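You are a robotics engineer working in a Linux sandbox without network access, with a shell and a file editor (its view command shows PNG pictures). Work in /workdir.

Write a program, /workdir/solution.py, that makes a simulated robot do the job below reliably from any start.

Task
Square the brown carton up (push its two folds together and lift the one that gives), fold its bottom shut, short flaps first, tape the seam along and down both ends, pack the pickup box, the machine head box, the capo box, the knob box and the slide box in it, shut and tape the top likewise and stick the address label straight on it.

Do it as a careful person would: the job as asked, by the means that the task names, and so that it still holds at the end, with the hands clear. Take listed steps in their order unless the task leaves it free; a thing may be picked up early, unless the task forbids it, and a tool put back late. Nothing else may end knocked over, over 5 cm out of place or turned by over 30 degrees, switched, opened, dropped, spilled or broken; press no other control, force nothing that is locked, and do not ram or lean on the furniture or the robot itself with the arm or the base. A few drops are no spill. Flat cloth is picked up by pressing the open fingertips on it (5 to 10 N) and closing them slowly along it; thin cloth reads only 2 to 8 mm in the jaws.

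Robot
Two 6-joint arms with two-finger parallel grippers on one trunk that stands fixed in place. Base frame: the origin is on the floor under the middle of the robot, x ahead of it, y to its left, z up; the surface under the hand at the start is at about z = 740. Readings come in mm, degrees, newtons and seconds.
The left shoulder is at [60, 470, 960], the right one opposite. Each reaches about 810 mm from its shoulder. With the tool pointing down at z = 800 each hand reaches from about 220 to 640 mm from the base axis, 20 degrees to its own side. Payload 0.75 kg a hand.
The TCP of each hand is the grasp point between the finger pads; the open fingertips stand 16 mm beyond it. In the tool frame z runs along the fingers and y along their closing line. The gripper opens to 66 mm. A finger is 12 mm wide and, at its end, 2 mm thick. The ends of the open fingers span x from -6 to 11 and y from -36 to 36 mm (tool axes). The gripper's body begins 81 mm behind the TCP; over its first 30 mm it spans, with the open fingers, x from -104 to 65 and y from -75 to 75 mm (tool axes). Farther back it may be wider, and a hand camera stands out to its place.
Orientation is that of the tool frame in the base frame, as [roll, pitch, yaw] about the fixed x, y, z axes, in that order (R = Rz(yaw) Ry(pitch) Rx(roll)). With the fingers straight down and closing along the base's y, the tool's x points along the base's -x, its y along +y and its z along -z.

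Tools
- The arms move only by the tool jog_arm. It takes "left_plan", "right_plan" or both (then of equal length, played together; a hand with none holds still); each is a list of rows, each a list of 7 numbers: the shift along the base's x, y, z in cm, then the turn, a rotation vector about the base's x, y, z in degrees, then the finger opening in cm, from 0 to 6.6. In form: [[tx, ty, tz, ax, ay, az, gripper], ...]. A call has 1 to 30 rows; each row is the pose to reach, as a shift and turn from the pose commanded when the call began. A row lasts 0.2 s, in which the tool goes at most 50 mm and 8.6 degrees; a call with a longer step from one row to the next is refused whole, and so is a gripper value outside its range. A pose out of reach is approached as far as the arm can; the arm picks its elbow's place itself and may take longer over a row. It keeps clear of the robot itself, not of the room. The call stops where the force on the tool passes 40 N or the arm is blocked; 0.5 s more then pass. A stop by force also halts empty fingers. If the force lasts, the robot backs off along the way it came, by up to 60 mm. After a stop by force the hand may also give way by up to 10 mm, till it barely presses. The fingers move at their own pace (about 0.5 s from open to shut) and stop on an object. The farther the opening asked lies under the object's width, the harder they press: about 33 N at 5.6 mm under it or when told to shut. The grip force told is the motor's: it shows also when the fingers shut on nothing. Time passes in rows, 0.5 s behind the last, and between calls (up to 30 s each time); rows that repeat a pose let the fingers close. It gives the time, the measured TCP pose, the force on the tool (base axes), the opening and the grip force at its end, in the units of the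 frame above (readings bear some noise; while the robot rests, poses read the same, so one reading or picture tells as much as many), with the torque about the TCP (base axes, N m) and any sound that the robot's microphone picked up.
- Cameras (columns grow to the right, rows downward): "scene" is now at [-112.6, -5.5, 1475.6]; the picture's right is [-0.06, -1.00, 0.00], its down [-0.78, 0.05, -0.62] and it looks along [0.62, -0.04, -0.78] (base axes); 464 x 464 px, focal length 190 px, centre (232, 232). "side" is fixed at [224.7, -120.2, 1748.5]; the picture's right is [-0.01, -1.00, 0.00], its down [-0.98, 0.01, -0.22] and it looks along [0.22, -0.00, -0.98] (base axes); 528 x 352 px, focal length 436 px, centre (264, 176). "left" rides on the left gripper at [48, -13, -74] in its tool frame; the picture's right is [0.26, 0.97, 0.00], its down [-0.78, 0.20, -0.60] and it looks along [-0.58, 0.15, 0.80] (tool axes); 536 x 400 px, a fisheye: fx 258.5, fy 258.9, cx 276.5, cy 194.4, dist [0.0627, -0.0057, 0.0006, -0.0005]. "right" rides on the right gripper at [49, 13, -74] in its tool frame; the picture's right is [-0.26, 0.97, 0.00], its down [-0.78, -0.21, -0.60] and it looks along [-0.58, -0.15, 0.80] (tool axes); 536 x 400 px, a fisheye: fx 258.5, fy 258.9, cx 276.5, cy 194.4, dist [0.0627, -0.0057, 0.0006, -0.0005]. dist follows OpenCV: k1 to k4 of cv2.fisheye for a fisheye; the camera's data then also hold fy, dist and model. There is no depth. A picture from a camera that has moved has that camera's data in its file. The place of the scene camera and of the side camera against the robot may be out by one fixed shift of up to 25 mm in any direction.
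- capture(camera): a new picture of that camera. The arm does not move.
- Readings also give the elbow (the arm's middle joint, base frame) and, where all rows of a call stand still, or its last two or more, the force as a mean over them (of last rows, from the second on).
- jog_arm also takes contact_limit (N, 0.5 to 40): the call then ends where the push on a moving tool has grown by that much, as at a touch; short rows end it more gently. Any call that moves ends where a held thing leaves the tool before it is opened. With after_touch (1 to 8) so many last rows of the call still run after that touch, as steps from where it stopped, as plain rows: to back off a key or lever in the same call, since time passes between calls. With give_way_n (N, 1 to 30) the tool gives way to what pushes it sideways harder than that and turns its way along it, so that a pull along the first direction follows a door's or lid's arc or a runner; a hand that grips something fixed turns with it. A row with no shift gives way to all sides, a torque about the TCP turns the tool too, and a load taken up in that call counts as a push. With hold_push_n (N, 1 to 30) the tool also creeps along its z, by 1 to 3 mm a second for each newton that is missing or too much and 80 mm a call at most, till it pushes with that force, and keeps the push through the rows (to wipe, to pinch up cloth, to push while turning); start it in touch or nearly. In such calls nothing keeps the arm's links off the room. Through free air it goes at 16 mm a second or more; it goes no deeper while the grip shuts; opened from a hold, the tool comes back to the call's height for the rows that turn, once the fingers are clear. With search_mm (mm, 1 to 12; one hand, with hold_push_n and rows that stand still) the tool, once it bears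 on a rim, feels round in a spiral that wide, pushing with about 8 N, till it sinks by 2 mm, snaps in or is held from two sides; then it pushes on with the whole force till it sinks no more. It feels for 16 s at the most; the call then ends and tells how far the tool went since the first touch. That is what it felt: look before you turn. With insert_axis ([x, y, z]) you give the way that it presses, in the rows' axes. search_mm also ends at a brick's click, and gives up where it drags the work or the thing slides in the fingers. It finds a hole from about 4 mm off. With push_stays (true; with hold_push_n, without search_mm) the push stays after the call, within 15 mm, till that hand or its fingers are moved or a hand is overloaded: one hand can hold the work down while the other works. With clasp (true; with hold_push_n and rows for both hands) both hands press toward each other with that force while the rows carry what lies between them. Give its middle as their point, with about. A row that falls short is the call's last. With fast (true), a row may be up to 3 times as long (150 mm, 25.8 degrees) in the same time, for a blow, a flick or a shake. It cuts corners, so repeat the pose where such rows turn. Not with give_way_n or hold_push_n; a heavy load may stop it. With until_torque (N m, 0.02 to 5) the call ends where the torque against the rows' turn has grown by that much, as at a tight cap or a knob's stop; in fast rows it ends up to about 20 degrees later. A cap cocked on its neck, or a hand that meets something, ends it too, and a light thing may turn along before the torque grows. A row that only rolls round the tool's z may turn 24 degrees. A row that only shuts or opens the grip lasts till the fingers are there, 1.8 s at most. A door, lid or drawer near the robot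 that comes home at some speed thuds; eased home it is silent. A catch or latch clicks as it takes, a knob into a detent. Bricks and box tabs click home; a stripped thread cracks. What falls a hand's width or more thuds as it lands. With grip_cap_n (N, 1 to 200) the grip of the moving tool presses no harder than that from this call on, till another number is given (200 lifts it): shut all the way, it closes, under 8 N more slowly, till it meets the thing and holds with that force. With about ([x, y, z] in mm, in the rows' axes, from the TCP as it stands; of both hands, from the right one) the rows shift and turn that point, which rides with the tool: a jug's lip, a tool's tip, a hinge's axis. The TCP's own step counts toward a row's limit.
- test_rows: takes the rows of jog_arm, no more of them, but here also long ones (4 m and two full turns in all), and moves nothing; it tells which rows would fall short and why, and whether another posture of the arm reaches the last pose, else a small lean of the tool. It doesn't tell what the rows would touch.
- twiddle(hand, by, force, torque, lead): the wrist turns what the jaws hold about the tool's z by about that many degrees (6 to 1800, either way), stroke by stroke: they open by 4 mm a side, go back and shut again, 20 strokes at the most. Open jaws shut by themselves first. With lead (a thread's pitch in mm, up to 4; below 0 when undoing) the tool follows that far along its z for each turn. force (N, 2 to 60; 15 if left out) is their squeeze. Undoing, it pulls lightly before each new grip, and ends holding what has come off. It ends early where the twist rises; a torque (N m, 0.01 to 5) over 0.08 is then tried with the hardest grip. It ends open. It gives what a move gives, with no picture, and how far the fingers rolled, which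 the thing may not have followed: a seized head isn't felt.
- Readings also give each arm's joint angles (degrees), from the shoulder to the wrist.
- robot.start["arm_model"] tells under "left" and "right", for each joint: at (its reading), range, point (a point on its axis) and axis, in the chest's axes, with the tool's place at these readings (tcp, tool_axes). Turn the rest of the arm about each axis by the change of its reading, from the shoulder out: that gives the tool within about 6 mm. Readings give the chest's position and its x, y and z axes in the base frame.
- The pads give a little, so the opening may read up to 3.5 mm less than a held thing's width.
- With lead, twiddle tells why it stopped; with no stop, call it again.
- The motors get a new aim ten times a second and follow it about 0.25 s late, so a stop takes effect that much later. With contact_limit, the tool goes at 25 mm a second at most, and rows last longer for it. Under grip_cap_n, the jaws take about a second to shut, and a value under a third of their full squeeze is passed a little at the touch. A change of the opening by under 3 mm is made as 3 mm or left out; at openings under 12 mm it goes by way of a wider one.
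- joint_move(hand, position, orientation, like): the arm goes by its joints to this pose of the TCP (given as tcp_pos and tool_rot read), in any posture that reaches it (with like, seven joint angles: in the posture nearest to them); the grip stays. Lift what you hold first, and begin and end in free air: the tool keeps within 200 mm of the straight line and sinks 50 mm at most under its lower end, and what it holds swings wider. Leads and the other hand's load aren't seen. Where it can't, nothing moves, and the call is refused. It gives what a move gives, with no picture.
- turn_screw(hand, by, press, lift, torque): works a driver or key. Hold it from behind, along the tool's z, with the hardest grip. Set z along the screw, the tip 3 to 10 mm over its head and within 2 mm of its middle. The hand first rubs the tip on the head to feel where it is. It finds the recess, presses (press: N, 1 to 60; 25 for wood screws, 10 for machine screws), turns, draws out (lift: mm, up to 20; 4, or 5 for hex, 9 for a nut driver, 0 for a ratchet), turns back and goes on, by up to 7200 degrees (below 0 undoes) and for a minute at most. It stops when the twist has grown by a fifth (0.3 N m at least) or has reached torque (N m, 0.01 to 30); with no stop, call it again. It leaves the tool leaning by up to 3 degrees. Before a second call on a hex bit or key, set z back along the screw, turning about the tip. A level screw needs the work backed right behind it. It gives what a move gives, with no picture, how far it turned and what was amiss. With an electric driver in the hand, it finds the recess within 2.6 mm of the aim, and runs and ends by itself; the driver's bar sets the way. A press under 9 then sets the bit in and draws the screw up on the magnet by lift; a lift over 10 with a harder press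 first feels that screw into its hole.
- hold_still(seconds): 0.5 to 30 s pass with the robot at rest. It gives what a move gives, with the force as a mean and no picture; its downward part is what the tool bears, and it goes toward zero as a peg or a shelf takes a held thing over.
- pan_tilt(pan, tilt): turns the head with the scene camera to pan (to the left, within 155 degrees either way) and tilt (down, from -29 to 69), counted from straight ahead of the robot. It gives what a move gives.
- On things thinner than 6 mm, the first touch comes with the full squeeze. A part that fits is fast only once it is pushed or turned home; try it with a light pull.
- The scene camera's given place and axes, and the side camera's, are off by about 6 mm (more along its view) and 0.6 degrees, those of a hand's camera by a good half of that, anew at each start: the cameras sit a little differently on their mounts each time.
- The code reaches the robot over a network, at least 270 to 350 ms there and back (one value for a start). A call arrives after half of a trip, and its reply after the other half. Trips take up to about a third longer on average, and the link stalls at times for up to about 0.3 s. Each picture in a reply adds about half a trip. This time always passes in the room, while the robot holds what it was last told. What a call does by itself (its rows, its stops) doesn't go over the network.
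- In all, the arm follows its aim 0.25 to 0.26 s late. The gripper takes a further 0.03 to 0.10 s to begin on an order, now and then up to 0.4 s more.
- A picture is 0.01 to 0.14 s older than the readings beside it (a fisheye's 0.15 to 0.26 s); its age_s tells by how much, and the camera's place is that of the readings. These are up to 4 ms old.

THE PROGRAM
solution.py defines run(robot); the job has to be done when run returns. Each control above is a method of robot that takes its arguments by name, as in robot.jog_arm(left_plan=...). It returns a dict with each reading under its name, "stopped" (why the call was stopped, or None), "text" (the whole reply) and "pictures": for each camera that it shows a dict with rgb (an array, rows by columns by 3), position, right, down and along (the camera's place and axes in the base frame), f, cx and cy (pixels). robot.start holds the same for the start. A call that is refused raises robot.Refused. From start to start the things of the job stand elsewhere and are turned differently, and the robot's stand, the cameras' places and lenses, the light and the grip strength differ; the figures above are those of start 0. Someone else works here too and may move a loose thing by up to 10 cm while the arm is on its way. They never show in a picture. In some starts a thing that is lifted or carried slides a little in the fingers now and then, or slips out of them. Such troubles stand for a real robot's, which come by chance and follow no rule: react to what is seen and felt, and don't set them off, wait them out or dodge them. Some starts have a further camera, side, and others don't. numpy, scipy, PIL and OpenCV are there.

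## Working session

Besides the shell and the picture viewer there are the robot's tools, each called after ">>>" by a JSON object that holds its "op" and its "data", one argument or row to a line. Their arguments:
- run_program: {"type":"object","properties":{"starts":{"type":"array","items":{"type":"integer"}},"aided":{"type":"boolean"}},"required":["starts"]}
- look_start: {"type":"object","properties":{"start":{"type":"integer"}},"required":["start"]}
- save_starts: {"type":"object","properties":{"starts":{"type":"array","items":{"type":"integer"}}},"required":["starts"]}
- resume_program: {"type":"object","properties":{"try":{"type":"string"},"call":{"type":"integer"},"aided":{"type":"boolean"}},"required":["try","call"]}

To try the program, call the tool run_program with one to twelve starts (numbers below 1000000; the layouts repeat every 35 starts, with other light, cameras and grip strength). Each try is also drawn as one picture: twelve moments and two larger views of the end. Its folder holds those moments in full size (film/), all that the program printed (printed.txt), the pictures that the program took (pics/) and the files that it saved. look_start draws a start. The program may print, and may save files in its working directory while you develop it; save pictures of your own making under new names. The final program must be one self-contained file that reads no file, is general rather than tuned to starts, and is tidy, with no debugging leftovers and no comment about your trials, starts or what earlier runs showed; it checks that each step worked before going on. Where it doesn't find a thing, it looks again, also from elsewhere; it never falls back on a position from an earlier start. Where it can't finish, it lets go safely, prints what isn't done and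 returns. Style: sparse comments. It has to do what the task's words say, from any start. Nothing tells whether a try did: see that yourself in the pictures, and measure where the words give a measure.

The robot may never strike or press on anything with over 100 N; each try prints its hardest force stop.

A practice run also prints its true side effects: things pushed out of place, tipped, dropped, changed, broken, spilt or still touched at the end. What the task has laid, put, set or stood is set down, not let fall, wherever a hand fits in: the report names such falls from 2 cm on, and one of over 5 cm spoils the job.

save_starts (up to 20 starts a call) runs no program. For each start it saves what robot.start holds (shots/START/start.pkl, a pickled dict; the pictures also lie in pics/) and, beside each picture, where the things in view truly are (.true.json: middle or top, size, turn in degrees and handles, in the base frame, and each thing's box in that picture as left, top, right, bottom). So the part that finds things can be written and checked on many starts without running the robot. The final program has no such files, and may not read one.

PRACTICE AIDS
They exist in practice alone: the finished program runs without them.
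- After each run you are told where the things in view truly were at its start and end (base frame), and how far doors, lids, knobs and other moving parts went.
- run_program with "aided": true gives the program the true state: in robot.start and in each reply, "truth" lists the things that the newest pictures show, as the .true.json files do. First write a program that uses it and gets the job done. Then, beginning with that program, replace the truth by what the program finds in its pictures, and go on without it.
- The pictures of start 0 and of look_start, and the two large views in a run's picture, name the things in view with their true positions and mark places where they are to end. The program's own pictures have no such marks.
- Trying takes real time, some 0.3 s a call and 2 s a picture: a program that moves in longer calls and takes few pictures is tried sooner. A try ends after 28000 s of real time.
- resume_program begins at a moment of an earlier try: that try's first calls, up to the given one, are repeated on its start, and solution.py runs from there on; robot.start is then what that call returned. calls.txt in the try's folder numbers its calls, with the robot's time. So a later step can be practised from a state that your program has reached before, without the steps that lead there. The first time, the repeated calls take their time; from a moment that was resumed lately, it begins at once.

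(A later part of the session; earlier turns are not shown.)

View /workdir/v/a.png

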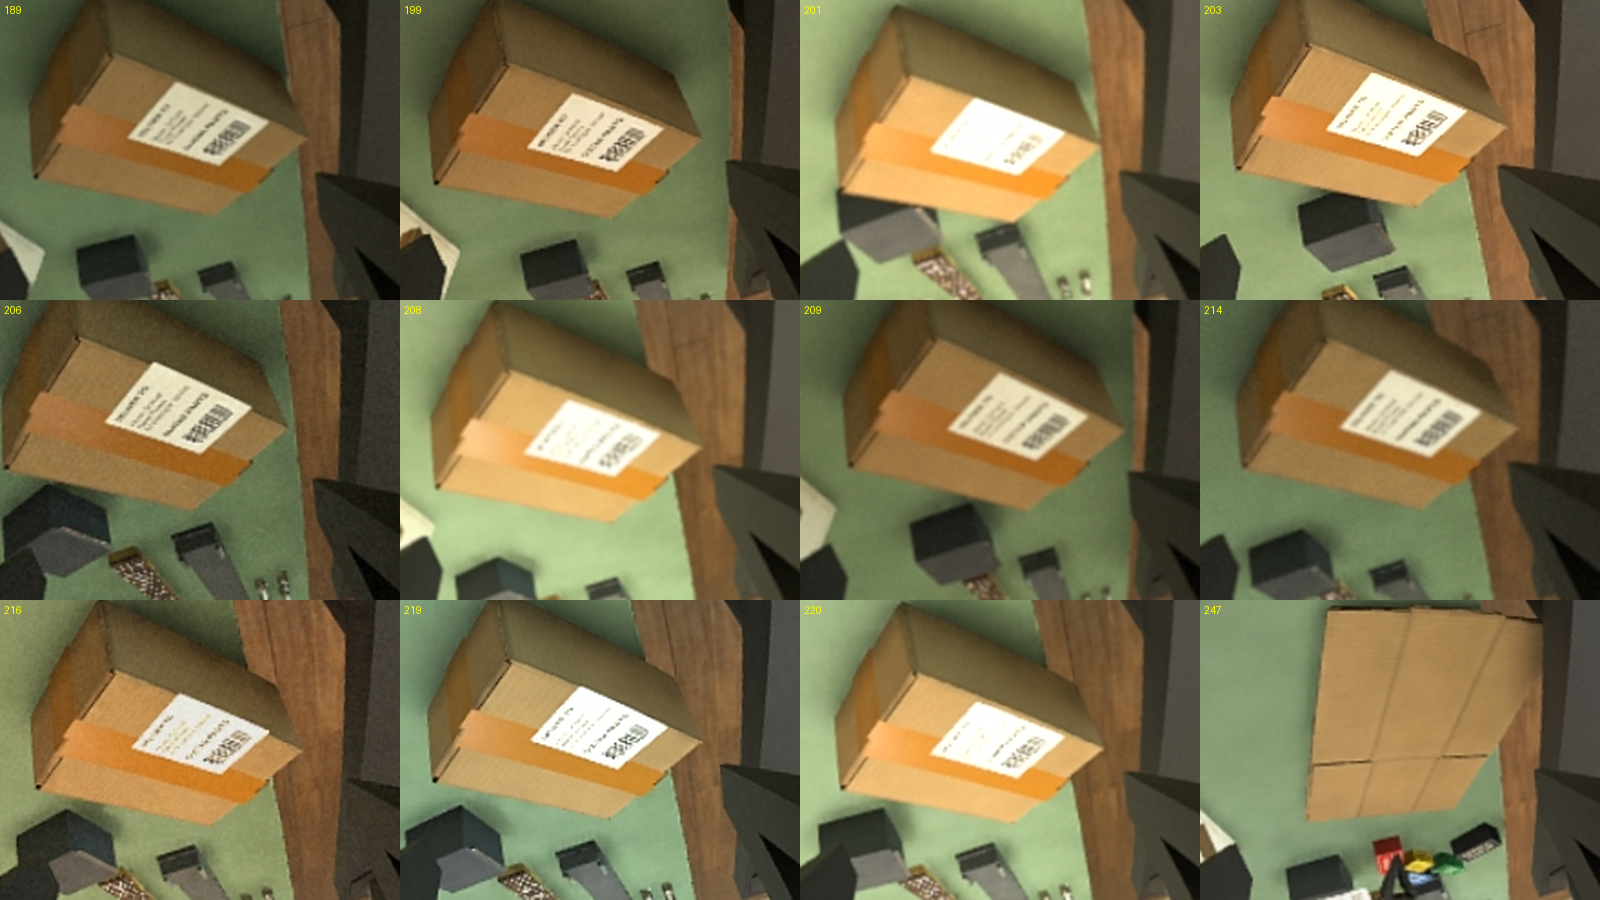

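View /workdir/runs/124_start247/film.png

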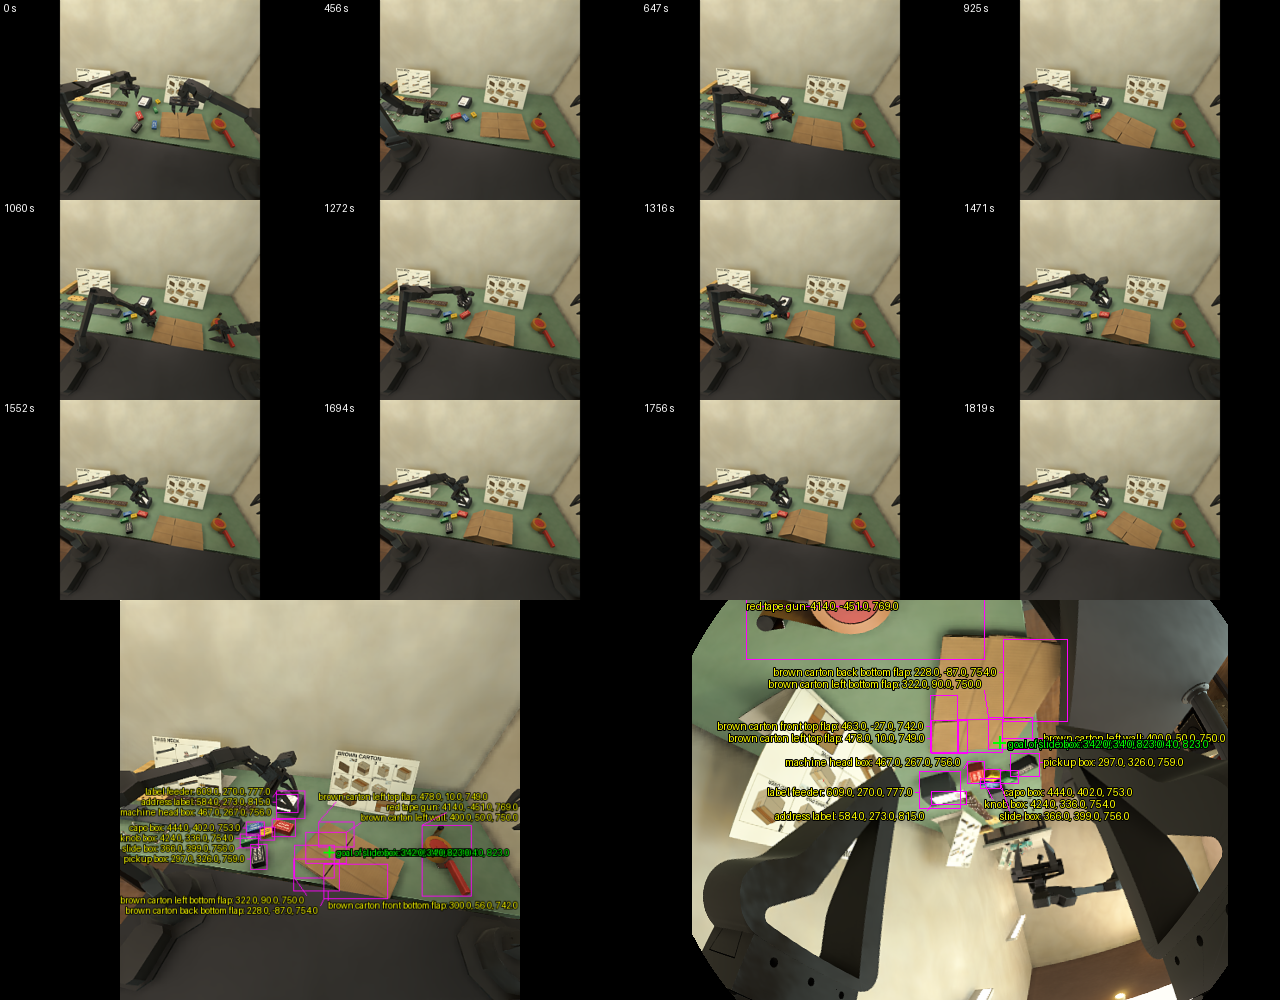

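```bash
cd /workdir; grep -n "    def \|^class \|^def " dev/job.py | tr '\n' ';' | sed 's/    def //g' | cut -c1-4500; echo; cat dev/cl.py; head -c 600 runs/124_start247/calls.txt
```

```text
13:def far_from(places, points, distance):;17:class Job:;18:__init__(self, robot):;27:carton(self):;31:claimed(self):;34:steps(self):;41:do(self, step):;44:let_go(self):;61:retry(self, action, times, failure):;74:draw_back(self):;84:together(self, ways, **options):;89:feel(self, poses, push, steps=8):;101:bear_on(self, arm, deepest, push):;108:heard(self):;113:outline(self, pose, size, ends=0.0, sides=0.0):;118:spots(self, name, centre, claimed):;134:reachable(self, arm, tool, name, limit=28, ignore=(), height=85):;137:pickable(self, name, arm, box=None, limit=28, packing=False):;148:pick(self, name, arm, hold):;172:bear_box(self, size, arm, hold):;176:set_down(self, name, arm, meant, goal, ignore=()):;202:carry(self, name, arm, hold, goal, ignore=()):;222:relocate(self, name, centre, suits=None, anywhere=False):;236:rakes(self, name):;250:rake(self, name):;273:clear(self, views=None):;277:    step(attempt):;289:site(self, name, spots, sweep, tasks):;315:lay_out(self):;319:    standing(spot):;349:make_room(self):;354:    step(attempt):;362:drag(self, start, goal, turning):;381:square(self):;382:    step(_):;395:approach(self, arm, plans, grip):;401:skim(self, arm, near, down, ahead, height):;411:set_stop(self):;419:prise(self, stop):;443:crease(self, stop):;470:swings(self, carton, goal):;474:    cost(swerve):;485:swing(self, carton, goal):;509:upend(self):;510:    step(_):;520:clasp(self, start, end, quarter=0):;539:find_carton(self):;561:turn_on_side(self):;562:    step(_):;572:spread(self):;575:    step(_):;588:fold_shut(self):;592:    step(attempt):;610:fold_short(self, depth,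 aside):;628:fold_long(self, arm):;639:can_hoist(self, gun, limit):;642:gun_moves(self, gun):;669:gun_move(self, gun):;676:ready_gun(self):;701:fetch_gun(self):;722:carry_gun(self, hold):;728:has_gun(self):;736:return_gun(self, _=0):;743:    plans():;766:tape(self):;767:    step(attempt):;785:tape_way(self):;789:start_tape(self, attempt):;826:run_tape(self):;830:    roll(poses, step):;867:pack(self):;874:stack_for(self, name):;882:pack_box(self, name):;887:    goal(watcher=None):;910:label(self):;915:plan_label(self, label):;930:peel(self, attempt):;946:lay(self, _):;966:smooth(self, attempt):;

# cl.py run from to : compact calls, with picture numbers
import sys,glob,re
run=sorted(glob.glob('/workdir/runs/'+sys.argv[1]+'*'))[0]
C=[l.split() for l in open(run+'/calls.txt') if l[0].isdigit()]
P=sorted((p.split('/')[-1][:-4] for p in glob.glob(run+'/pics/*.png') if '/000_' not in p),key=lambda p:(int(p.split('_')[0]),p))
cap=[c[0] for c in C if c[3]=='capture']; M=dict(zip(cap[::-1],P[::-1])); out=[]; t0=0
for c in C:
    t=float(c[1])
    if int(sys.argv[2])<=int(c[0])<=int(sys.argv[3]):
        if c[3]=='capture':
            if M[c[0]].endswith('scene'): out.append(f'\n[{c[0]} {t:.0f}s pic {M[c[0]].split("_")[0]}]')
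        else: out.append(f"{'J' if c[3]=='joint_move' else 'H' if c[3]=='pan_tilt' else ''}{t-t0:.1f}")
    t0=t
print(len(cap),len(P),' '.join(out))
1 3.9 s jog_arm
2 8.8 s jog_arm
3 9.3 s capture
4 9.8 s capture
5 10.4 s capture
6 11.0 s capture
7 13.8 s jog_arm
8 14.3 s capture
9 21.5 s jog_arm
10 22.7 s jog_arm
11 23.2 s capture
12 25.4 s jog_arm
13 25.9 s capture
14 32.2 s jog_arm
15 32.5 s capture
16 36.4 s jog_arm
17 36.7 s capture
18 41.6 s jog_arm
19 42.0 s capture
20 49.2 s jog_arm
21 51.0 s jog_arm
22 51.5 s capture
23 55.0 s jog_arm
24 55.4 s capture
25 60.1 s jog_arm
26 60.5 s capture
27 63.6 s jog_arm
28 69.3 s jog_arm
29 69.7 s capture
30 71.8 s jog_arm
31 72.2 s capture
32 79.4 s jog_arm
33 80.6 s jog_arm
34 81.0 s capture
3
```

```bash
cd /workdir; grep -l . runs/*/printed.txt | grep -E "start(2|37|72|107|142|177|212|247)/" ; for r in runs/1[012]*_start{107,142,177,212}; do echo $r; cat $r/printed.txt | cut -c1-120 | head -12; grep "^site" $r/log.txt; done 2>/dev/null
```

```text
runs/082_start2/printed.txt
runs/106_start2/printed.txt
runs/107_start2/printed.txt
runs/110_start107/printed.txt
runs/118_start142/printed.txt
runs/119_start177/printed.txt
runs/120_start212/printed.txt
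runs/124_start247/printed.txt
runs/110_start107
The carton is packed, taped and labelled.
runs/118_start142
trying again: stopped in row 9 (right hand): the force on the tool passed its limit at 41 N (the readings are from after
trying again: the right arm can't work at [ 362. -319.  837.]
trying again: stopped in row 9 (right hand): the force on the tool passed its limit at 40 N (the readings are from after
trying again: stopped in row 11 (right hand): the force on the tool passed its limit at 40 N (the readings are from afte
site standing 17 [ 378. -182.  740.] -52 66
site lying 15 [ 452. -170.  740.] -66 56
site flat 70 [430.  20. 740.] -104 67
runs/119_start177
trying again: stopped in row 16 (right hand): the force on the tool passed its limit at 40 N (the readings are from afte
trying again: stopped in row 15 (right hand): the force on the tool passed its limit at 41 N (the readings are from afte
trying again: the right arm can't work at [ 306. -288.  837.]
trying again: stopped in row 9 (left hand): the force on the tool passed its limit at 42 N (the readings are from after 
trying again: stopped in row 16 (right hand): the force on the tool passed its limit at 41 N (the readings are from afte
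trying again: the right arm can't work at [ 300. -286.  837.]
trying again: stopped in row 9 (left hand): the force on the tool passed its limit at 43 N (the readings are from after 
trying again: stopped in row 11 (right hand): the force on the tool passed its limit at 40 N (the readings are from afte
site standing 17 [ 378. -182.  740.] -52 64
site lying 19 [ 452. -170.  740.] -66 54
site flat 85 [350. -10. 740.] -96 65
runs/120_start212
trying again: stopped in row 11 (right hand): the force on the tool passed its limit at 40 N (the readings are from afte
trying again: a long flap isn't down
trying again: a long flap isn't down
trying again: a long flap isn't down
trying again: a long flap isn't down
trying again: a long flap isn't down
site standing 16 [ 378. -182.  740.] -52 66
site lying 19 [ 452. -170.  740.] -66 57
site flat 84 [430.  20. 740.] -104 68
```

```bash
cd /workdir; sed -n 58,107p dev/job.py; sed -n 286,520p dev/job.py
```

```text
    # -- small means

    def retry(self, action, times, failure):
        """Repeat an action till it tells that its aim is reached."""
        for attempt in range(times):
            try:
                if action(attempt):
                    return
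            except Mishap as mishap:
                print("trying again:", mishap)
                log('MISHAP', mishap)
                self.awkward = isinstance(mishap, Awkward)
                self.draw_back()
        raise Trouble(failure)

    def draw_back(self):
        for arm in self.rig.arms:
            back, up = -arm.aim.R[:, 2] * 35, EZ * 65
            for shifts in ((back, back + up), (back + up,), (up,), (back,)):
                way = [arm.aim + shift for shift in shifts]
                if arm.aim.p[2] < 1020 and arm.follow(dense([arm.aim, *way])):
                    with suppress(Mishap):
                        self.rig.move({arm: way}, step=12)
                        break

    def together(self, ways, **options):
        """Both hands through their legs at once, whatever the legs' lengths."""
        count = max(map(len, ways.values()))
        self.rig.move({arm: [way[min(k, len(way) - 1)] for k in range(count)] for arm, way in ways.items()}, **options)

    def feel(self, poses, push, steps=8):
        """Go down from some poses till each hand bears with some force on what lies there. Gives the further shifts."""
        idle, shifts = {arm: arm.force[2] for arm in poses}, {arm: np.zeros(3) for arm in poses}
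        for _ in range(4 if DRY else steps):
            lacking = {arm: push - (arm.force[2] - idle[arm]) for arm in poses if arm.force[2] - idle[arm] < push - 2}
            if not lacking:
                break
            for arm in lacking:
                shifts[arm] = shifts[arm] - EZ * np.clip(lacking[arm] / 2.5, 2, 4)
            self.rig.move({arm: poses[arm] + shifts[arm] for arm in lacking})
        return shifts

    def bear_on(self, arm, deepest, push):
        """Go on toward a pose in steps, till the hand bears down with some force."""
        for k, pose in enumerate(dense([arm.aim, deepest], 4)[1:]):
            # At first the joints' friction adds to the reading.
            if arm.force[2] < push or k < 2 and np.linalg.norm(arm.force) < push + 6:
                self.rig.move({arm: pose})


    # -- making room

    def site(self, name, spots, sweep, tasks):
        """Claim the best of some places for a stage of the work. The places come as (cost, pose);
        sweep(pose) gives the points that the carton passes, tasks(pose) what the arms are to do."""
        ignore = ("table", "carton", *BOXES)
        gaps, best = self.room.gauge(ignore + ("stand",)), (np.inf, None, None)
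        for cost, spot in sorted(spots, key=lambda pair: pair[0]):
            if cost >= best[0]:
                break
            shapes = [dots(sweep(spot))]
            gap = gaps(shapes[0]).min()
            cost += max(0, 30 - gap) + 5 * max(0, 14 - gap)
            for arm, plans in tasks(spot):
                if cost < best[0]:
                    more, _, path = self.rig.choose(arm, plans, ignore)
                    cost += more
                    shapes += [np.vstack([arm.balls(q) for q in path])] if path else []
            best = min(best, (cost, spot, shapes), key=lambda b: b[0])
        if best[1] is None:
            raise Trouble("there is no room to work on the carton")
        log('site', name, round(best[0]), best[1].p, round(best[1].yaw), round(gaps(best[2][0]).min()))
        ring = np.array([Rz(a) @ EX for a in range(0, 360, 30)])
        low = [balls[balls[:, 2] - balls[:, 3] < TABLE + 52] for balls in best[2]]
        self.claims[name] = np.any([patch((balls[:, None, :3] + ring * (balls[:, None, 3:] + 20)).reshape(-1, 3))
                                    for balls in low if len(balls)], axis=0)
        return best[1]

    def lay_out(self):
        """Choose where the carton is to stand, to lie on its side and to be opened."""
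        left, right, now = self.left, self.right, self.carton.frame

        def standing(spot):
            low, high = spot + EZ * UPRIGHT, spot + EZ * BOTTOM_UP
            yield from ((left, short_flap_plans(rim)) for rim in (low, high))
            yield from ((left, near_flap_plans(low, -18)), (left, span_plans(low)), (left, steady_plans(low)))
            yield from ((right, far_flap_plans(low, -18)), (right, wedge_plans(low)))
            yield from ((arm, spread_plans(arm, low, 0)) for arm in (left, right))
        self.work = self.site("standing", around(WORK, (0, -12), (0, -15, -30), (0, -5)),
                              lambda spot: Carton(spot + EZ * UPRIGHT, True, 90, (0, 0, -30, -30), True).sweep([spot, spot]), standing)

        shut = Carton(self.work + EZ * BOTTOM_UP, True, 90, [90] * 4)
        upright, turning = self.work + EZ * UPRIGHT, lambda spot: (shut.frame - EZ * BALANCE, spot @ ON_SIDE, 90)
        self.lying = self.site(
            "lying", around(place(452, -170, TABLE, -66), (0, -15, -30), (0, -15, -30, -45, -60), (0, 7, 14)),
            lambda spot: np.vstack([shut.sweep(clasp_way(*turning(spot))),
                                    Carton(spot, floored=True).sweep(swing_way(Carton(spot, floored=True), upright))]),
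            lambda spot: [(arm, clasp_plans(arm, *turning(spot))) for arm in (left, right)]
            + [(right, swing_plans(Carton(spot, floored=True), upright))])

        corners = cuboid((408, 264, 0))[0] + EX * WIDE
        moved = lambda spot: np.linalg.norm(spot @ corners - now @ corners, axis=1).mean()
        spots = [place(x, y, TABLE, yaw) for x in range(350, 451, 20) for y in range(-310, 21, 15)
                 for yaw in {np.clip(now.yaw, -100, -76), -104, -96, -88, -76}]
        self.flat = self.site(
            "flat", [(0, now)] + [(4 + moved(spot) / 12, spot) for spot in spots],
            lambda spot: np.vstack([self.carton.sweep([now, spot], spot is not now),
                                    Carton(spot).sweep(swing_way(Carton(spot), shut.frame))]),
            lambda spot: [(left, stop_plans(spot)), (right, prise_plans(spot @ Pose(EX * 8), 44)), (left, crease_plans(spot)),
                          (right, swing_plans(Carton(spot, skew=86), shut.frame))]
            + [(left, drag_plans(left, now.toward(spot, 0.5), spot, (-70, -108)))] * int(now.gap(spot)[1] > 5))

    def make_room(self):
        self.eyes.look_at_carton()
        self.lay_out()
        self.clear()

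        def step(attempt):
            now = self.find_carton().frame
            gap, twist = now.gap(self.flat)
            if gap < 12 + 3 * attempt and twist < 5 + attempt:
                return True
            self.drag(now, self.flat, twist > 4 + attempt)
        self.retry(step, 7, "the flat carton doesn't slide")

    def drag(self, start, goal, turning):
        rig, ignore = self.rig, ("table", "carton")
        goal = start.toward(goal, min(1, 35 / max(start.gap(goal)[1], 1)))
        plans = {self.left: drag_plans(self.left, start, goal, (-70, -108)), self.right: drag_plans(self.right, start, goal, (190, 150))}
        if not turning or any(rig.choose(arm, plans[arm], ignore)[1] is None for arm in plans):
            middle = V(WIDE, 0, 0)
            goal = start + (goal @ middle - start @ middle)
            plans = {self.right: drag_plans(self.right, start, goal, [WIDE])}
        legs = {arm: rig.begin(arm, plans[arm], 40, ignore) for arm in plans}
        rig.move({arm: legs[arm][0] for arm in legs}, step=15)
        deeper = self.feel({arm: legs[arm][0][-1] for arm in legs}, 11)
        note(self, 'drag1', *legs)
        rig.move({arm: [pose + deeper[arm] for pose in legs[arm][1]] for arm in legs}, step=8)
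        note(self, 'drag2', *legs)
        rig.move({arm: legs[arm][2] for arm in legs}, step=12)
        self.eyes.expect(frame=goal, skew=2)

    # -- squaring up

    def square(self):
        def step(_):
            skew = self.find_carton().skew
            if skew > 75:
                return True
            if 5 < skew < 20:
                # Half open, it would tip up whole, so it is pressed flat again.
                self.drag(self.carton.frame, self.flat, False)
            stop = self.set_stop()
            if skew < 20:
                self.prise(stop)
            self.crease(stop)
        self.retry(step, 12, "the carton doesn't square up")

    def approach(self, arm, plans, grip):
        """Go to the start of some plans, look at the carton from there and correct the start."""
        self.rig.begin(arm, plans(self.carton), grip, ("table", "carton"))
        self.rig.settle(arm)
        return self.rig.begin(arm, plans(self.eyes.look_at_carton()), grip, ("table", "carton"))

    def skim(self, arm, near, down, ahead, height):
        """Fingers that are pressed along the table jam, so they feel for it and then go at a height over it."""
        self.rig.move({arm: near}, step=12)
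        self.rig.settle(arm)
        self.rig.move({arm: down}, step=4)
        felt = np.clip(arm.now.p[2] - down.p[2], 0, 11)
        clear = EZ * (felt + (height if height > 0 else height * min(1, felt / 5)))
        note(self, 'felt', arm)
        self.rig.move({arm: [down + clear, ahead + clear]}, step=4)

    def set_stop(self):
        near, (down, ahead), (upright,), leave = self.approach(self.left, lambda tube: stop_plans(tube.frame), 0)
        ahead = ahead if self.carton.skew < 20 else upright
        self.skim(self.left, near[1], down, ahead, 3)
        self.rig.move({self.left: ahead}, step=4)
        note(self, 'stop', self.left)
        return upright, leave

    def prise(self, stop):
        rig, left, right = self.rig, self.left, self.right
        near, touch, lift, swing, leave = self.approach(right, lambda tube: prise_plans(tube.frame, self.squeeze), 66)
        # The next time, the fingers go higher if they jam now, and lower if they miss the fold.
        height, self.skimming = self.skimming, min(self.skimming + 1.5, 1)
        # With the arm turned far to the left, they dig down as they push.
        self.skim(right, near[1], *touch, height + np.clip((right.q[0] + 5) * 0.45, 0, 4))
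        self.skimming = max(height - 2, -4.5)
        note(self, 'touch', left, right)
        # Likewise, they push less far if that overloads an arm, and farther if the fold stays down.
        squeeze, self.squeeze = self.squeeze, max(self.squeeze - 7, 30)
        rig.move({right: lift}, step=4)
        self.squeeze = min(squeeze + 4, 56)
        note(self, 'lifted', left, right)
        if (right.now.p - right.aim.p) @ self.carton.frame.R[:, 0] > 30:
            rig.move({right: lift[::-1] + [near[1]]}, step=10)
            raise Mishap("the fold doesn't lift")
        self.together({left: [stop[0]], right: swing}, step=8)
        note(self, 'swung', left, right)
        self.eyes.expect(skew=30)
        rig.move({right: leave + [leave[-1] + EZ * 40]}, step=10)
        if self.eyes.look_at_carton().skew > 5:
            self.skimming, self.squeeze = height, squeeze

    def crease(self, stop):
        rig, left, right = self.rig, self.left, self.right
        near, cradle, (firm,), leave = self.approach(right, lambda tube: cradle_plans(tube.frame, tube.skew), 45)
        if self.carton.skew < 18:
            raise Mishap("the carton has fallen flat")
        rig.move({right: near[1]}, step=12)
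        rig.settle(right)
        rig.move({right: cradle}, step=6)
        note(self, 'arc', left, right)
        self.bear_on(right, firm, 19)
        note(self, 'cradled', left, right)
        rig.move({left: stop[1]}, step=10)
        self.eyes.expect(skew=90)
        near, fold, back = self.approach(left, lambda tube: crease_plans(tube.frame), 0)
        if abs(self.carton.skew - 90) < 12:
            self.bear_on(right, firm + self.carton.frame.R[:, 0] * np.clip(2.5 * (self.carton.skew - 91), -10, 10), 27)
            note(self, 'firm', right)
            with suppress(Mishap):
                rig.move({left: near + fold}, step=8)
            note(self, 'creased', left, right)
            # From wherever it has got to, the hand goes back the way it came, or it would hook the tube.
            rig.move({left: [pose for pose in back if pose.gap(back[-1])[0] <= left.aim.gap(back[-1])[0]]}, step=12)
            self.eyes.expect(skew=85, flaps=(48, 0, 0, 0))
        rig.move({right: leave}, step=5)

    # -- turning it

    def swings(self, carton, goal):
        """Plans to carry the carton by a flap that keep it clear of what stands near, if there are any."""
        gaps = self.room.gauge(("table", "stand", "carton"))

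        def cost(swerve):
            gap = gaps(dots(carton.sweep(swing_way(carton, goal, swerve), 2))).min()
            return np.linalg.norm(swerve) / 6 + 2 * max(0, 20 - gap)
        swerves = sorted(map(np.array, product((0, -30), (0, -35, -70, 35), (0, 20))), key=cost)
        for limit, swerve in product((40, np.inf), swerves):
            plans = swing_plans(carton, goal, swerve)
            if self.rig.choose(self.right, plans, ("carton",), lenient=True)[0] < limit:
                log('swerve', swerve, round(cost(swerve)))
                return plans
        return None

    def swing(self, carton, goal):
        """Carry the carton by a flap till it is as a goal has it. False where the arm can't."""
        rig, arm, plans = self.rig, self.right, self.swings(carton, goal.rim)
        if not plans:
            return False
        back, (pinch,), carry, (down,), leave = rig.begin(arm, plans, 34, ("carton",))
        rig.settle(arm)
        rig.move({arm: pinch}, step=10)
        if not 0.5 < rig.fingers(arm, 0) < 7 and not DRY:
            rig.fingers(arm, 34)
            rig.move({arm: back})
            raise Mishap("the flap isn't gripped")
        arm.bear(0.1)
        try:
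            rig.move({arm: carry}, step=10, swing=4)
            note(self, 'upended', arm)
            rig.move({arm: down - EZ * 2}, step=4)
        finally:
            arm.bear()
            rig.fingers(arm, 34)
            self.eyes.expect(**vars(goal))
        rig.move({arm: leave}, step=12)
        return True

    def upend(self):
        def step(_):
            carton = self.find_carton()
            if carton.standing:
                self.claims.pop("lying" if carton.floored else "flat", None)
                return True
            rim = self.work + EZ * (UPRIGHT if carton.floored else BOTTOM_UP)
            if not self.swing(carton, carton.but(frame=rim, standing=True)):
                raise Awkward("the right arm can't stand the carton up from there")
        self.retry(step, 6, "the carton isn't stood on end")

    def clasp(self, start, end, quarter=0):
```

```bash
cd /workdir; grep -n "^def \|^[A-Z_]* = " dev/plans.py | cut -c1-110 | head -24; sed -n '/^def drag_plans/,/^def clasp/p' dev/plans.py | head -110
```

```text
5:def inside(frame, plans):
9:def around(pose, xs, ys, turns):
14:def stop_plans(flat):
24:def prise_plans(flat, squeeze):
36:def cradle_plans(tube, skew):
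48:def crease_plans(tube):
58:def swing_way(carton, goal, swerve=np.zeros(3)):
66:def swing_plans(carton, goal, swerve=np.zeros(3)):
79:def short_flap_plans(rim, last=95):
87:def wedge_plans(rim, y=51):
97:def near_flap_plans(rim, angle):
107:def far_flap_plans(rim, angle):
117:def span_plans(rim):
125:def steady_plans(rim):
134:def tape_plans(rim, hold):
145:def clasp_way(start, end, quarter):
153:def clasp_plans(arm, start, end, quarter):
167:def spread_plans(arm, rim, angle):
178:def drag_plans(arm, start, end, xs):
191:def overhang(size):
196:def box_holds(size, packing=False):
209:def laying_way(spot, size, hold, level):
217:def rake_plans(arm, box, size, out, on_top, length=44):
233:def over(tool, height, tilt):
def drag_plans(arm, start, end, xs):
    """Fingertips press on the flat carton and take it along."""
    way = [start.toward(end, t) for t in (0.25, 0.5, 0.75, 1)]

    def plan(spot, head, lean, roll):
        R = pointing(heading((start @ spot + end @ spot) / 2 - arm.shoulder) + head, lean, roll)
        at = lambda frame, z: tip(frame @ spot + EZ * z, R)
        lag = 7 * unit(end @ spot - start @ spot + EZ * 1e-6)
        return [[at(start, 75), at(start, 13)], [at(frame, 13) + lag for frame in way], [at(end, 0), at(end, 75)]]
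    return [plan(V(x, y, 9), head, lean, roll) for y in (0, 40) for x in xs
            for lean in (8, 16, 24, 33, 42, 49) for head in (0, 30, -30) for roll in (0, 180)]


def overhang(size):
    """How far off its middle a box is held to be packed, since the hand has no room at the carton's ends."""
    return np.clip(size[0] / 2 - 32, 1, 16)


def box_holds(size, packing=False):
    """Ways to take a box across its width, the plainest first, as the tool in the box's frame."""
    most = min(16, size[0] / 2 - 18)
    if packing:
        keys = [(lean, 180, -overhang(size)) for lean in (0, 10, 18)]
    else:
        keys = [(lean, roll, 8 * sind(lean)) for lean in (0, 14, 28, 40) for roll in (0, 180)]
        keys += [(lean, roll, x) for lean in (0, 20) for roll in (0, 180) for x in (most, -most)]
        keys += [(40, 0, -most / 2), (45, 0, -most / 2), (45, 180, -most / 2), (50, 0, -most / 2), (48, 0, 16 - size[0] / 2)]
    return [place(0, 0, 0, end) @ tip(V(x, 0, size[2] / 2 - 17), pointing(0, lean, roll))
            for lean, roll, x in keys for end in (0, 180)]


def laying_way(spot, size, hold, level):
    """A box that hangs from the fingers is stood on its lower edge, and laid down about that edge."""
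    swung = level.R @ hold.R.T
    pitch = np.degrees(np.arctan2(swung[0, 2], swung[2, 2]))
    edge = spot @ (V(np.sign(pitch), 0, -1) * size / 2)
    return [tip(spot.turned(spot.R[:, 1] * angle, edge) @ hold @ (EZ * 16), spot.R @ level.R) for angle in np.linspace(pitch, 0, 7)]


def rake_plans(arm, box, size, out, on_top, length=44):
    """Shut fingers hook behind a far box and draw it against a direction, best by the end that turns it toward the arm.
    Or else they bear on its top."""
    x, y, _ = box.R.T @ out

    def plan(hook, head, lean, roll):
        R = pointing(heading(box.p - arm.shoulder) + head, lean, roll)
        at = lambda ahead, z: tip(box @ V(*hook, size[2] / 2 + z) + out * ahead, R)
        return [[at(24, 75), at(24, 20)], [at(24, -8)], [at(-length, -8)], [at(6 - length, 70)]]
    hooks = [(end * np.sign(x) * (size[0] / 2 - 11), np.sign(y) * size[1] / 2) for end in (-1, 0, 1) if abs(y) > 0.5]
    hooks += [(np.sign(x) * size[0] / 2, 0)] * int(abs(x) > 0.5)
    keys = [(head, lean, 0) for lean in (42, 47, 51, 35, 29, 23) for head in (0, 12, -12, 30)]
    keys += [(head * arm.side, 42, roll) for head in (-30, -55) for roll in (-90, 90, 0)]
    return [plan(hook, *key) for hook in ([(-26 * x, -26 * y)] if on_top else hooks) for key in keys]


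def over(tool, height, tilt):
    """A pose above another; a tilt on the way keeps the wrist from passing through its straight."""
    return tool.turned(unit(np.cross(EZ, tool.R[:, 2])) * tilt * height / 150, tool.p) + EZ * height


def hoists(gun):
    """The gun tips head down as it rises, its head just over the table, so that its weight can't turn it in the fingers.
    A swing about the head keeps the wrist from passing through its straight."""
    head = V(152, -50, -29)
    return [[gun @ Pose(head + V(-back * draw, 0, z), Rz(swing * min(1, pitch / 22)) @ Ry(pitch)) @ Pose(-head)
             for pitch, back, z in ((0, 0, 4), (10, 0, 5), (22, 12, 5), (40, 40, 5), (60, 90, 5), (62, 110, 55))]
            for swing, draw in ((12, 1), (24, 1), (36, 1), (0, 2.2), (24, 2.2), (-12, 1), (-28, 1))]


def gun_plans(gun):
    """Where the wrist can't roll as far as the handle asks, the fingers take it askew and turn it."""
    def plans(lean, tilt, skew):
        turned, hold = gun.turned(EZ * skew, gun @ HANDLE), Pose(HANDLE, pointing(0, lean, 180))
        return [[[over(turned @ hold, z, tilt) for z in (100, 50)], [turned @ hold + EZ * 2], [pose @ hold for pose in way]]
                for way in hoists(turned)]
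    return sum((plans(lean, tilt, skew) for skew in (0, 8, -8, 16) for lean in (48, 44, 53) for tilt in (0, 20, -20)), [])


def shove_plans(gun, goal):
    """Fingers take the gun's handle from above, and slide or roll it over the table."""
    points = np.vstack(gun_shape())
    way = [gun.toward(goal, t) for t in (0.25, 0.5, 0.75, 1)]
    way = [pose + EZ * (TABLE + 6 - (pose @ points)[..., 2].min()) for pose in way]
    up = max((Rx(angle) for angle in range(0, 360, 90)), key=lambda R: (gun.R @ R)[2, 2])
    holds = [Pose(HANDLE - EX * back, up @ pointing(0, lean, roll))
             for back, lean in ((0, 25), (10, 0), (0, 45), (40, 0), (45, -25), (18, -25), (55, 25), (80, 45)) for roll in (180, 0)]
    return [[[gun @ hold + EZ * z for z in (110, 50, 2)], [pose @ hold for pose in way]] for hold in holds]


def flip_plans(gun, goal):
    """A gun on its wrong side is lifted by its tail till it has swung down in the fingers, spun round and laid down again."""
    def plan(roll, spin):
        at = lambda pose, roll, ahead, z, lean=0: Pose(pose @ TAIL + Rz(pose.yaw) @ V(ahead, 0, z), pointing(pose.yaw, lean, roll))
        up = [at(gun, roll, *key) for key in ((20, 150, 15), (100, 280, 42), (100, 285))]
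        down = [at(goal, roll + 180, *key) for key in ((140, 285), (135, 246), (81, 226), (41, 204), (0, 166), (0, 9))]
        half = up[-1].turned(EZ * (wrap(goal.yaw - gun.yaw) + spin) / 2, up[-1].p)
        return [[at(gun, roll, 0, z) for z in (110, 50, 2)], [*up, half, *down]]
    return [plan(roll, spin) for roll in (180, 0) for spin in (180, -180)]


def label_holds():
    return [tip(V(17 - LABEL[0] / 2, 0, 0), pointing(0, 63, roll) @ Ry(skew))
            for skew in (0, 15, -15, 30, -30) for roll in (90, -90)]


def label_spot(rim, arm):
    """The label's place on the near long flap, turned as a hand brings it."""
    return rim @ place(0, -WIDE / 2, CARD / 2, 90 - 90 * arm.side)
```

```bash
cd /workdir; sed -n 1,78p dev/plans.py; sed -n 539,560p dev/job.py; sed -n 18,33p dev/job.py;  sed -n 273,285p dev/job.py; for r in runs/1[012]*_start*; do [ -f $r/log.txt ] && echo $(basename $r | sed 's/_start/ /') $(grep "^site flat" $r/log.txt | head -1| cut -c10-) : $(grep -c "^touch\|touch" $r/log.txt) $(grep -c "force on the tool" $r/printed.txt) $(grep -c "can't work" $r/printed.txt); done | sort -k3,3n | awk '{print $0}' | tail -32
```

```text
# ---------------------------------------------------------------- plans: ways to do a move, each a list of legs

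def inside(frame, plans):
    return [[[frame @ pose for pose in leg] for leg in plan] for plan in plans]


def around(pose, xs, ys, turns):
    """Places near a pose, as (cost, pose)."""
    return [(np.hypot(x, y) / 3 + abs(yaw), place(*(pose.p + V(x, y, 0)), pose.yaw + yaw)) for x, y, yaw in product(xs, ys, turns)]


def stop_plans(flat):
    """Shut fingers stand on the table against the carton's left fold."""
    def plan(y, lean, head, roll):
        at = lambda s, z, lean: resting(V(s - LONG, y, z), pointing(head, lean, roll), 0)
        return [[at(-16, 70, lean), at(-16, 14, lean)], [at(-16, -6, lean), at(7, -6, lean)], [at(4, -5, 41)],
                [at(-25, 15, 38), at(-25, 75, 38)]]
    return inside(flat, [plan(y, lean, head, roll) for y, lean in ((-8, 32), (-8, 41), (-22, 41))
                         for head in (0, 12, 24, -12, -24) for roll in (90, -90)])


def prise_plans(flat, squeeze):
    """Open fingers push the right fold in and lift it. They come upright as it rises, or the whole tube would tip up."""
    def plan(slant):
        at = lambda x, z, lean=slant: resting(V(x, 0, z), pointing(180, lean), 66)
        end = LONG + 2 * WIDE
        arc = lambda skew, more, under, lean=slant: at(LONG + 2 * WIDE * cosd(skew) - more, 2 * WIDE * sind(skew) - under, lean)
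        return [[at(end + 16, 70), at(end + 16, 14)], [at(end + 16, -4), at(end - 18, -4)],
                [at(end - squeeze + 8, 12), at(end - squeeze, 26), arc(18, squeeze, 6), arc(30, squeeze - 14, 9, 40), arc(42, 17, 13, 29)],
                [arc(56, 12, 15, 20), arc(70, 9, 15, 14), arc(90, 8, 15, 14)], [arc(60, 0, 12, 20), arc(40, -10, 8, 29), arc(30, -40, 2, 35)]]
    return inside(flat, [plan(slant) for slant in (49, 45, 53)])


def cradle_plans(tube, skew):
    """Open fingers take the upper right edge, bring it upright and bear down on it."""
    def plan(head, roll):
        def at(angle, deep, down=0.0):
            R = pointing(180 + head, min(55, 90 - angle / 2), roll)
            return tip(V(LONG + 163 * cosd(angle), 0, CARD + 163 * sind(angle) - down) + R[:, 2] * deep, R)
        arc = [at(angle, 24, max(0, angle - 50) * 0.15) for angle in np.linspace(min(skew + 8, 88), 90, 5)]
        return [[at(skew, -30) + EZ * 50, at(skew, -25)], [at(skew, 15), *arc], [arc[-1] + V(6, 0, -12)],
                [arc[-1] + V(x, 0, z) for x, z in ((12, 1), (24, 13), (66, 44))]]
    return inside(tube, [plan(head, roll) for head in (0, 8, -8) for roll in (90, -90)])


def crease_plans(tube):
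    """Shut fingers fold the left short flap in, which then keeps the tube square. They slide down it, which steadies the tube."""
    def plan(head, lean):
        R = pointing(head, lean)
        at = lambda a, r=55, z=92: tip(V(-LONG + r * sind(a) - 7 * cosd(a), 4 - HIGH / 2 - r * cosd(a) - 7 * sind(a), z), R)
        fold = [at(-15), at(10), at(35), at(60, 57, 88), at(80, 62, 80), at(105, 66, 70)]
        return [[at(-25) + V(-35, 0, 60), at(-25) - EX * 15], fold, [at(80, 62, 80), at(40), at(5), at(-25) + V(-35, 0, 60)]]
    return inside(tube, [plan(head, lean) for lean in (68, 64, 60) for head in (55, 48, 63)])


def swing_way(carton, goal, swerve=np.zeros(3)):
    """The carton's middle on its way, just clear of the table, till its rim is at a goal."""
    start, end = (rim @ Pose((0, 0, -HIGH / 2)) for rim in (carton.rim, goal))
    corners = start.inv() @ carton.faces().reshape(-1, 3)
    level = lambda pose: Pose(V(*pose.p[:2], TABLE + 17 - (corners @ pose.R[2]).min()) + swerve, pose.R)
    return [start, start + EZ * 25, *(level(start.toward(end, t)) for t in (0.25, 0.5, 0.75)), end + EZ * 24, end + EZ * 10, end]


def swing_plans(carton, goal, swerve=np.zeros(3)):
    """Pinch the carton's upper or far long flap and carry it by that."""
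    start, *carry, end = swing_way(carton, goal, swerve)

    def plan(slant, side, pitch):
        hold = Pose((WIDE * cosd(carton.skew), WIDE * sind(carton.skew), HIGH / 2 + 50),
                    axes(V(-sind(slant), 0, -cosd(slant)), y=EY * side))
        grip = start @ hold.turned(-EX * pitch, hold.p)
        return [[grip @ Pose((0, 0, -62 / cosd(slant / 1.3)))], [grip], [pose @ hold for pose in carry], [end @ hold],
                [end @ (hold + EZ * 75)]]
    return [plan(slant * side, side, pitch) for pitch in (0, 10) for slant in (0, 18, 30, -16) for side in (1, -1)]


    def find_carton(self):
        """Look at the carton, and set it back if it has got away from where the hands can work on it."""
        for _ in range(3):
            self.eyes.stand_back()
            views = self.eyes.see()
            carton = self.eyes.look_at_carton(views)
            if self.claims:
                self.clear(views)
            goal = self.work + EZ * (carton.frame.p[2] - TABLE) if carton.standing else self.lying if carton.floored else self.flat
            slack = (8, 3) if self.awkward else (30, 9) if carton.standing else (np.inf, np.inf)
            self.awkward = False
            if np.all(np.less(carton.frame.gap(goal), slack)):
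                break
            limp = not carton.floored and carton.flaps[:2].min() < 70
            if carton.skew < 65 and not carton.standing:
                self.drag(carton.frame, goal, carton.frame.gap(goal)[1] > 4)
            elif not (limp and self.swing(carton, carton.but(frame=goal))):
                middle = EZ * (-45 if carton.standing else WIDE)
                self.clasp(carton.frame + middle, goal + middle)
                self.eyes.expect(frame=goal)
        return carton

    def __init__(self, robot):
        self.rig = Rig(robot)
        self.left, self.right = self.rig.arms
        self.room, self.eyes = self.rig.room, Eyes(self.rig)
        self.hold = self.first_hold = self.gun_home = self.sticker = self.work = self.lying = self.flat = None
        self.stacks, self.claims, self.barred, self.spoilt = [0, 0], {}, [], []
        self.awkward, self.skimming, self.squeeze = False, -2.5, 44

    @property
    def carton(self):
        return self.eyes.carton

    @property
    def claimed(self):
        return np.any(list(self.claims.values()), axis=0)

    def clear(self, views=None):
        """Bring the boxes off the parts of the table that are claimed, and within the left hand's reach."""
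        covered = lambda name: charted(self.claimed, self.outline(self.eyes.boxes[name], self.eyes.sizes[name])[None]).sum()

        def step(attempt):
            self.eyes.look_at_boxes(None if attempt else views)
            far = [name for name in self.eyes.boxes if "flat" in self.claims and not any(self.pickable(name, self.left))]
            names = sorted((name for name in self.eyes.boxes if covered(name) or name in far), key=covered)
            log('in the way', names, [(n, self.eyes.boxes[n].p, round(self.eyes.boxes[n].yaw)) for n in far])
            return not (any(self.relocate(name, V(380, 260)) for name in names)
                        or any(self.relocate(name, V(300, 20), anywhere=True) for name in far)
                        or any(self.rake(name) for name in far))
        self.retry(step, 24, "the boxes are in the carton's way")
120 178 38 [ 390. -220. 740.] -90 29 : 1 0 0
120 181 38 [ 430. -205. 740.] -78 35 : 0 0 0
111 111 39 [ 430. -205. 740.] -78 33 : 1 0 0
115 128 40 [430. -70. 740.] -96 33 : 1 0 0
115 130 40 [ 410. -100. 740.] -88 29 : 1 0 2
106 14 45 [430. -10. 740.] -96 17 : 1 0 0
119 175 45 [ 390. -190. 740.] -96 49 : 1 0 0
106 0 46 [ 370. -175. 740.] -96 39 : 1 0 0
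111 105 46 [ 390. -190. 740.] -96 47 : 1 0 0
118 140 46 [ 390. -190. 740.] -96 49 : 1 0 0
111 119 47 [410. -10. 740.] -96 17 : 6 3 0
115 123 47 [ 390. -115. 740.] -96 35 : 1 0 0
118 138 50 [430. 20. 740.] -104 29 : 1 4 0
119 173 50 [430. 20. 740.] -104 29 : 1 0 0
119 154 51 [410. -10. 740.] -96 17 : 1 1 0
118 136 54 [ 390. -235. 740.] -104 25 : 1 0 0
119 171 54 [ 390. -235. 740.] -104 24 : 1 0 1
115 121 56 [ 390. -205. 740.] -104 38 : 1 0 0
118 139 67 [ 350. -205. 740.] -104 29 : 3 0 3
118 135 69 [ 390. -220. 740.] -88 35 : 1 2 0
118 142 70 [430. 20. 740.] -104 67 : 1 3 1
119 174 70 [ 350. -190. 740.] -104 46 : 1 0 0
118 133 81 [ 350. -220. 740.] -104 37 : 1 0 0
119 168 81 [ 350. -235. 740.] -104 31 : 2 1 0
120 212 84 [430. 20. 740.] -104 68 : 1 1 0
119 166 85 [ 370. -250. 740.] -96 14 : 1 0 0
119 177 85 [350. -10. 740.] -96 65 : 7 6 2
106 26 90 [ 390. -265. 740.] -90 11 : 1 0 0
107 26 90 [ 390. -265. 740.] -90 11 : 1 1 0
115 131 97 [ 390. -265. 740.] -90 11 : 1 0 0
119 164 153 [ 370. -100. 740.] -104 4 : 1 1 0
115 129 156 [ 370. -100. 740.] -104 4 : 1 0 0
```

```bash
cd /workdir; python3 dev/cl.py 124_start247 330 760 | cut -c1-150 | head -90
```

```text
389 389 1.5 1.9 1.1 1.0 1.1 2.0 2.4 1.3 2.7 3.3 
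[341 618s pic 364] 5.0 2.1 1.1 1.0 1.1 1.9 2.5 4.7 
[353 640s pic 376] 4.0 1.1 
[359 647s pic 382] 1.6 1.8 2.0 2.5 1.3 3.3 1.1 
[370 663s pic 393] 1.4 1.9 1.1 1.1 1.9 3.1 3.6 2.7 2.7 3.5 J1.1 2.9 J1.1 
[387 693s pic 410] 4.3 1.0 
[393 701s pic 416] 1.4 2.0 1.0 1.1 1.2 1.9 2.5 1.2 3.4 1.1 
[407 720s pic 430] 1.4 1.9 1.8 3.1 6.9 1.0 4.3 6.2 
[419 748s pic 442] 4.4 
[424 755s pic 447] 1.4 1.9 6.9 2.9 1.1 1.1 1.6 1.1 2.5 1.6 J2.4 3.0 1.0 1.1 1.0 
[443 788s pic 466] 3.2 2.6 3.7 J2.8 3.8 J1.2 
[453 807s pic 476] 6.2 
[458 816s pic 481] 1.8 1.5 1.0 1.1 1.1 1.4 6.0 
[468 831s pic 491] 6.0 
[473 839s pic 496] 1.8 1.5 1.1 1.2 6.1 
[481 853s pic 504] 6.0 2.1 1.1 1.1 1.0 1.1 1.1 4.2 2.5 4.9 4.7 
[496 885s pic 519] 3.4 1.1 1.1 1.1 
[504 894s pic 527] 1.6 1.9 1.0 1.1 1.0 2.0 2.4 1.3 2.6 2.8 
[518 913s pic 541] 8.9 
[523 925s pic 546] 1.8 1.5 1.2 1.1 1.3 1.2 1.1 1.1 1.0 6.3 
[536 944s pic 559] 5.2 1.0 
[542 952s pic 565] 2.0 1.1 1.0 
[548 958s pic 571] 2.1 1.8 1.9 7.0 1.7 J1.7 1.9 1.0 
[559 978s pic 582] 2.2 1.0 1.1 1.9 1.7 1.9 
[568 990s pic 591] 3.3 J2.5 4.7 2.1 1.1 1.1 1.2 1.0 1.1 3.5 2.5 2.8 3.5 
[585 1022s pic 608] 3.9 1.0 
[591 1030s pic 614] 1.4 1.8 1.1 1.1 1.8 2.7 1.5 7.0 2.1 J2.4 1.3 1.1 1.2 1.2 
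[609 1060s pic 632] 1.4 1.9 1.0 1.9 3.0 4.1 2.7 2.7 3.4 J1.1 J2.4 6.9 2.4 
[626 1097s pic 649] 5.0 2.2 1.1 1.0 1.1 1.0 1.9 2.5 3.8 
[639 1119s pic 662] 1.5 2.0 1.1 1.1 1.1 1.9 2.4 1.3 J2.6 4.3 1.2 1.0 
[655 1142s pic 678] 1.6 1.9 1.9 2.9 6.8 1.4 4.3 6.3 
[667 1172s pic 690] 4.4 
[672 1178s pic 695] 1.6 1.8 6.9 2.2 1.3 1.0 1.6 1.1 2.9 6.4 J1.8 3.9 
[688 1213s pic 711] 2.1 1.1 4.2 2.6 1.9 3.7 3.9 J2.8 J2.2 6.7 
[702 1246s pic 725] 3.6 
[707 1252s pic 730] 1.9 1.4 1.4 6.1 
[714 1264s pic 737] 4.3 1.1 
[720 1272s pic 743] 1.9 1.1 1.1 
[726 1278s pic 749] 2.1 1.9 1.8 6.0 1.1 1.1 1.1 
[736 1294s pic 759] 2.1 1.1 1.9 1.2 1.9 
[744 1304s pic 767] 6.6 1.1 1.0 1.1 
[752 1316s pic 775] 1.4 1.8 1.1 1.8 2.6
```

```bash
cd /workdir; cat dev/mo.py; python3 dev/mo.py 124_start247 382 410 442 447 466 476 481 491 496 504 519 541 546 559 582 591 649 690 695 711 725 730 743 767
```

```text
# mo.py run name[:x:y:half]... -> v/a.png
import sys,glob
from PIL import Image
run=sorted(glob.glob('/workdir/runs/'+sys.argv[1]+'*'))[0]; ims=[]
for it in sys.argv[2:]:
    n,*crop=it.split(':'); p=(glob.glob(f'{run}/pics/{n}_*.png')+glob.glob(f'{run}/film/{n}*'))[0]; im=Image.open(p).convert('RGB'); print(p.split('/')[-1],end=' ')
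    if crop: x,y,s=map(int,crop); im=im.crop((x-s,y-s*3//4,x+s,y+s*3//4))
    ims.append(im.resize((480,int(480*im.size[1]/im.size[0])),Image.LANCZOS))
c=min(3,len(ims)); h=max(i.size[1] for i in ims); m=Image.new('RGB',(480*c,h*((len(ims)+c-1)//c)))
for i,im in enumerate(ims): m.paste(im,(i%c*480,i//c*h))
m.save('/workdir/v/a.png')
382_scene.png 410_scene.png 442_scene.png 447_scene.png 466_scene.png 476_scene.png 481_scene.png 491_scene.png 496_scene.png 504_scene.png 519_scene.png 541_scene.png 546_scene.png 559_scene.png 582_scene.png 591_scene.png 649_scene.png 690_scene.png 695_scene.png 711_scene.png 725_scene.png 730_scene.png 743_scene.png 767_scene.png 
```

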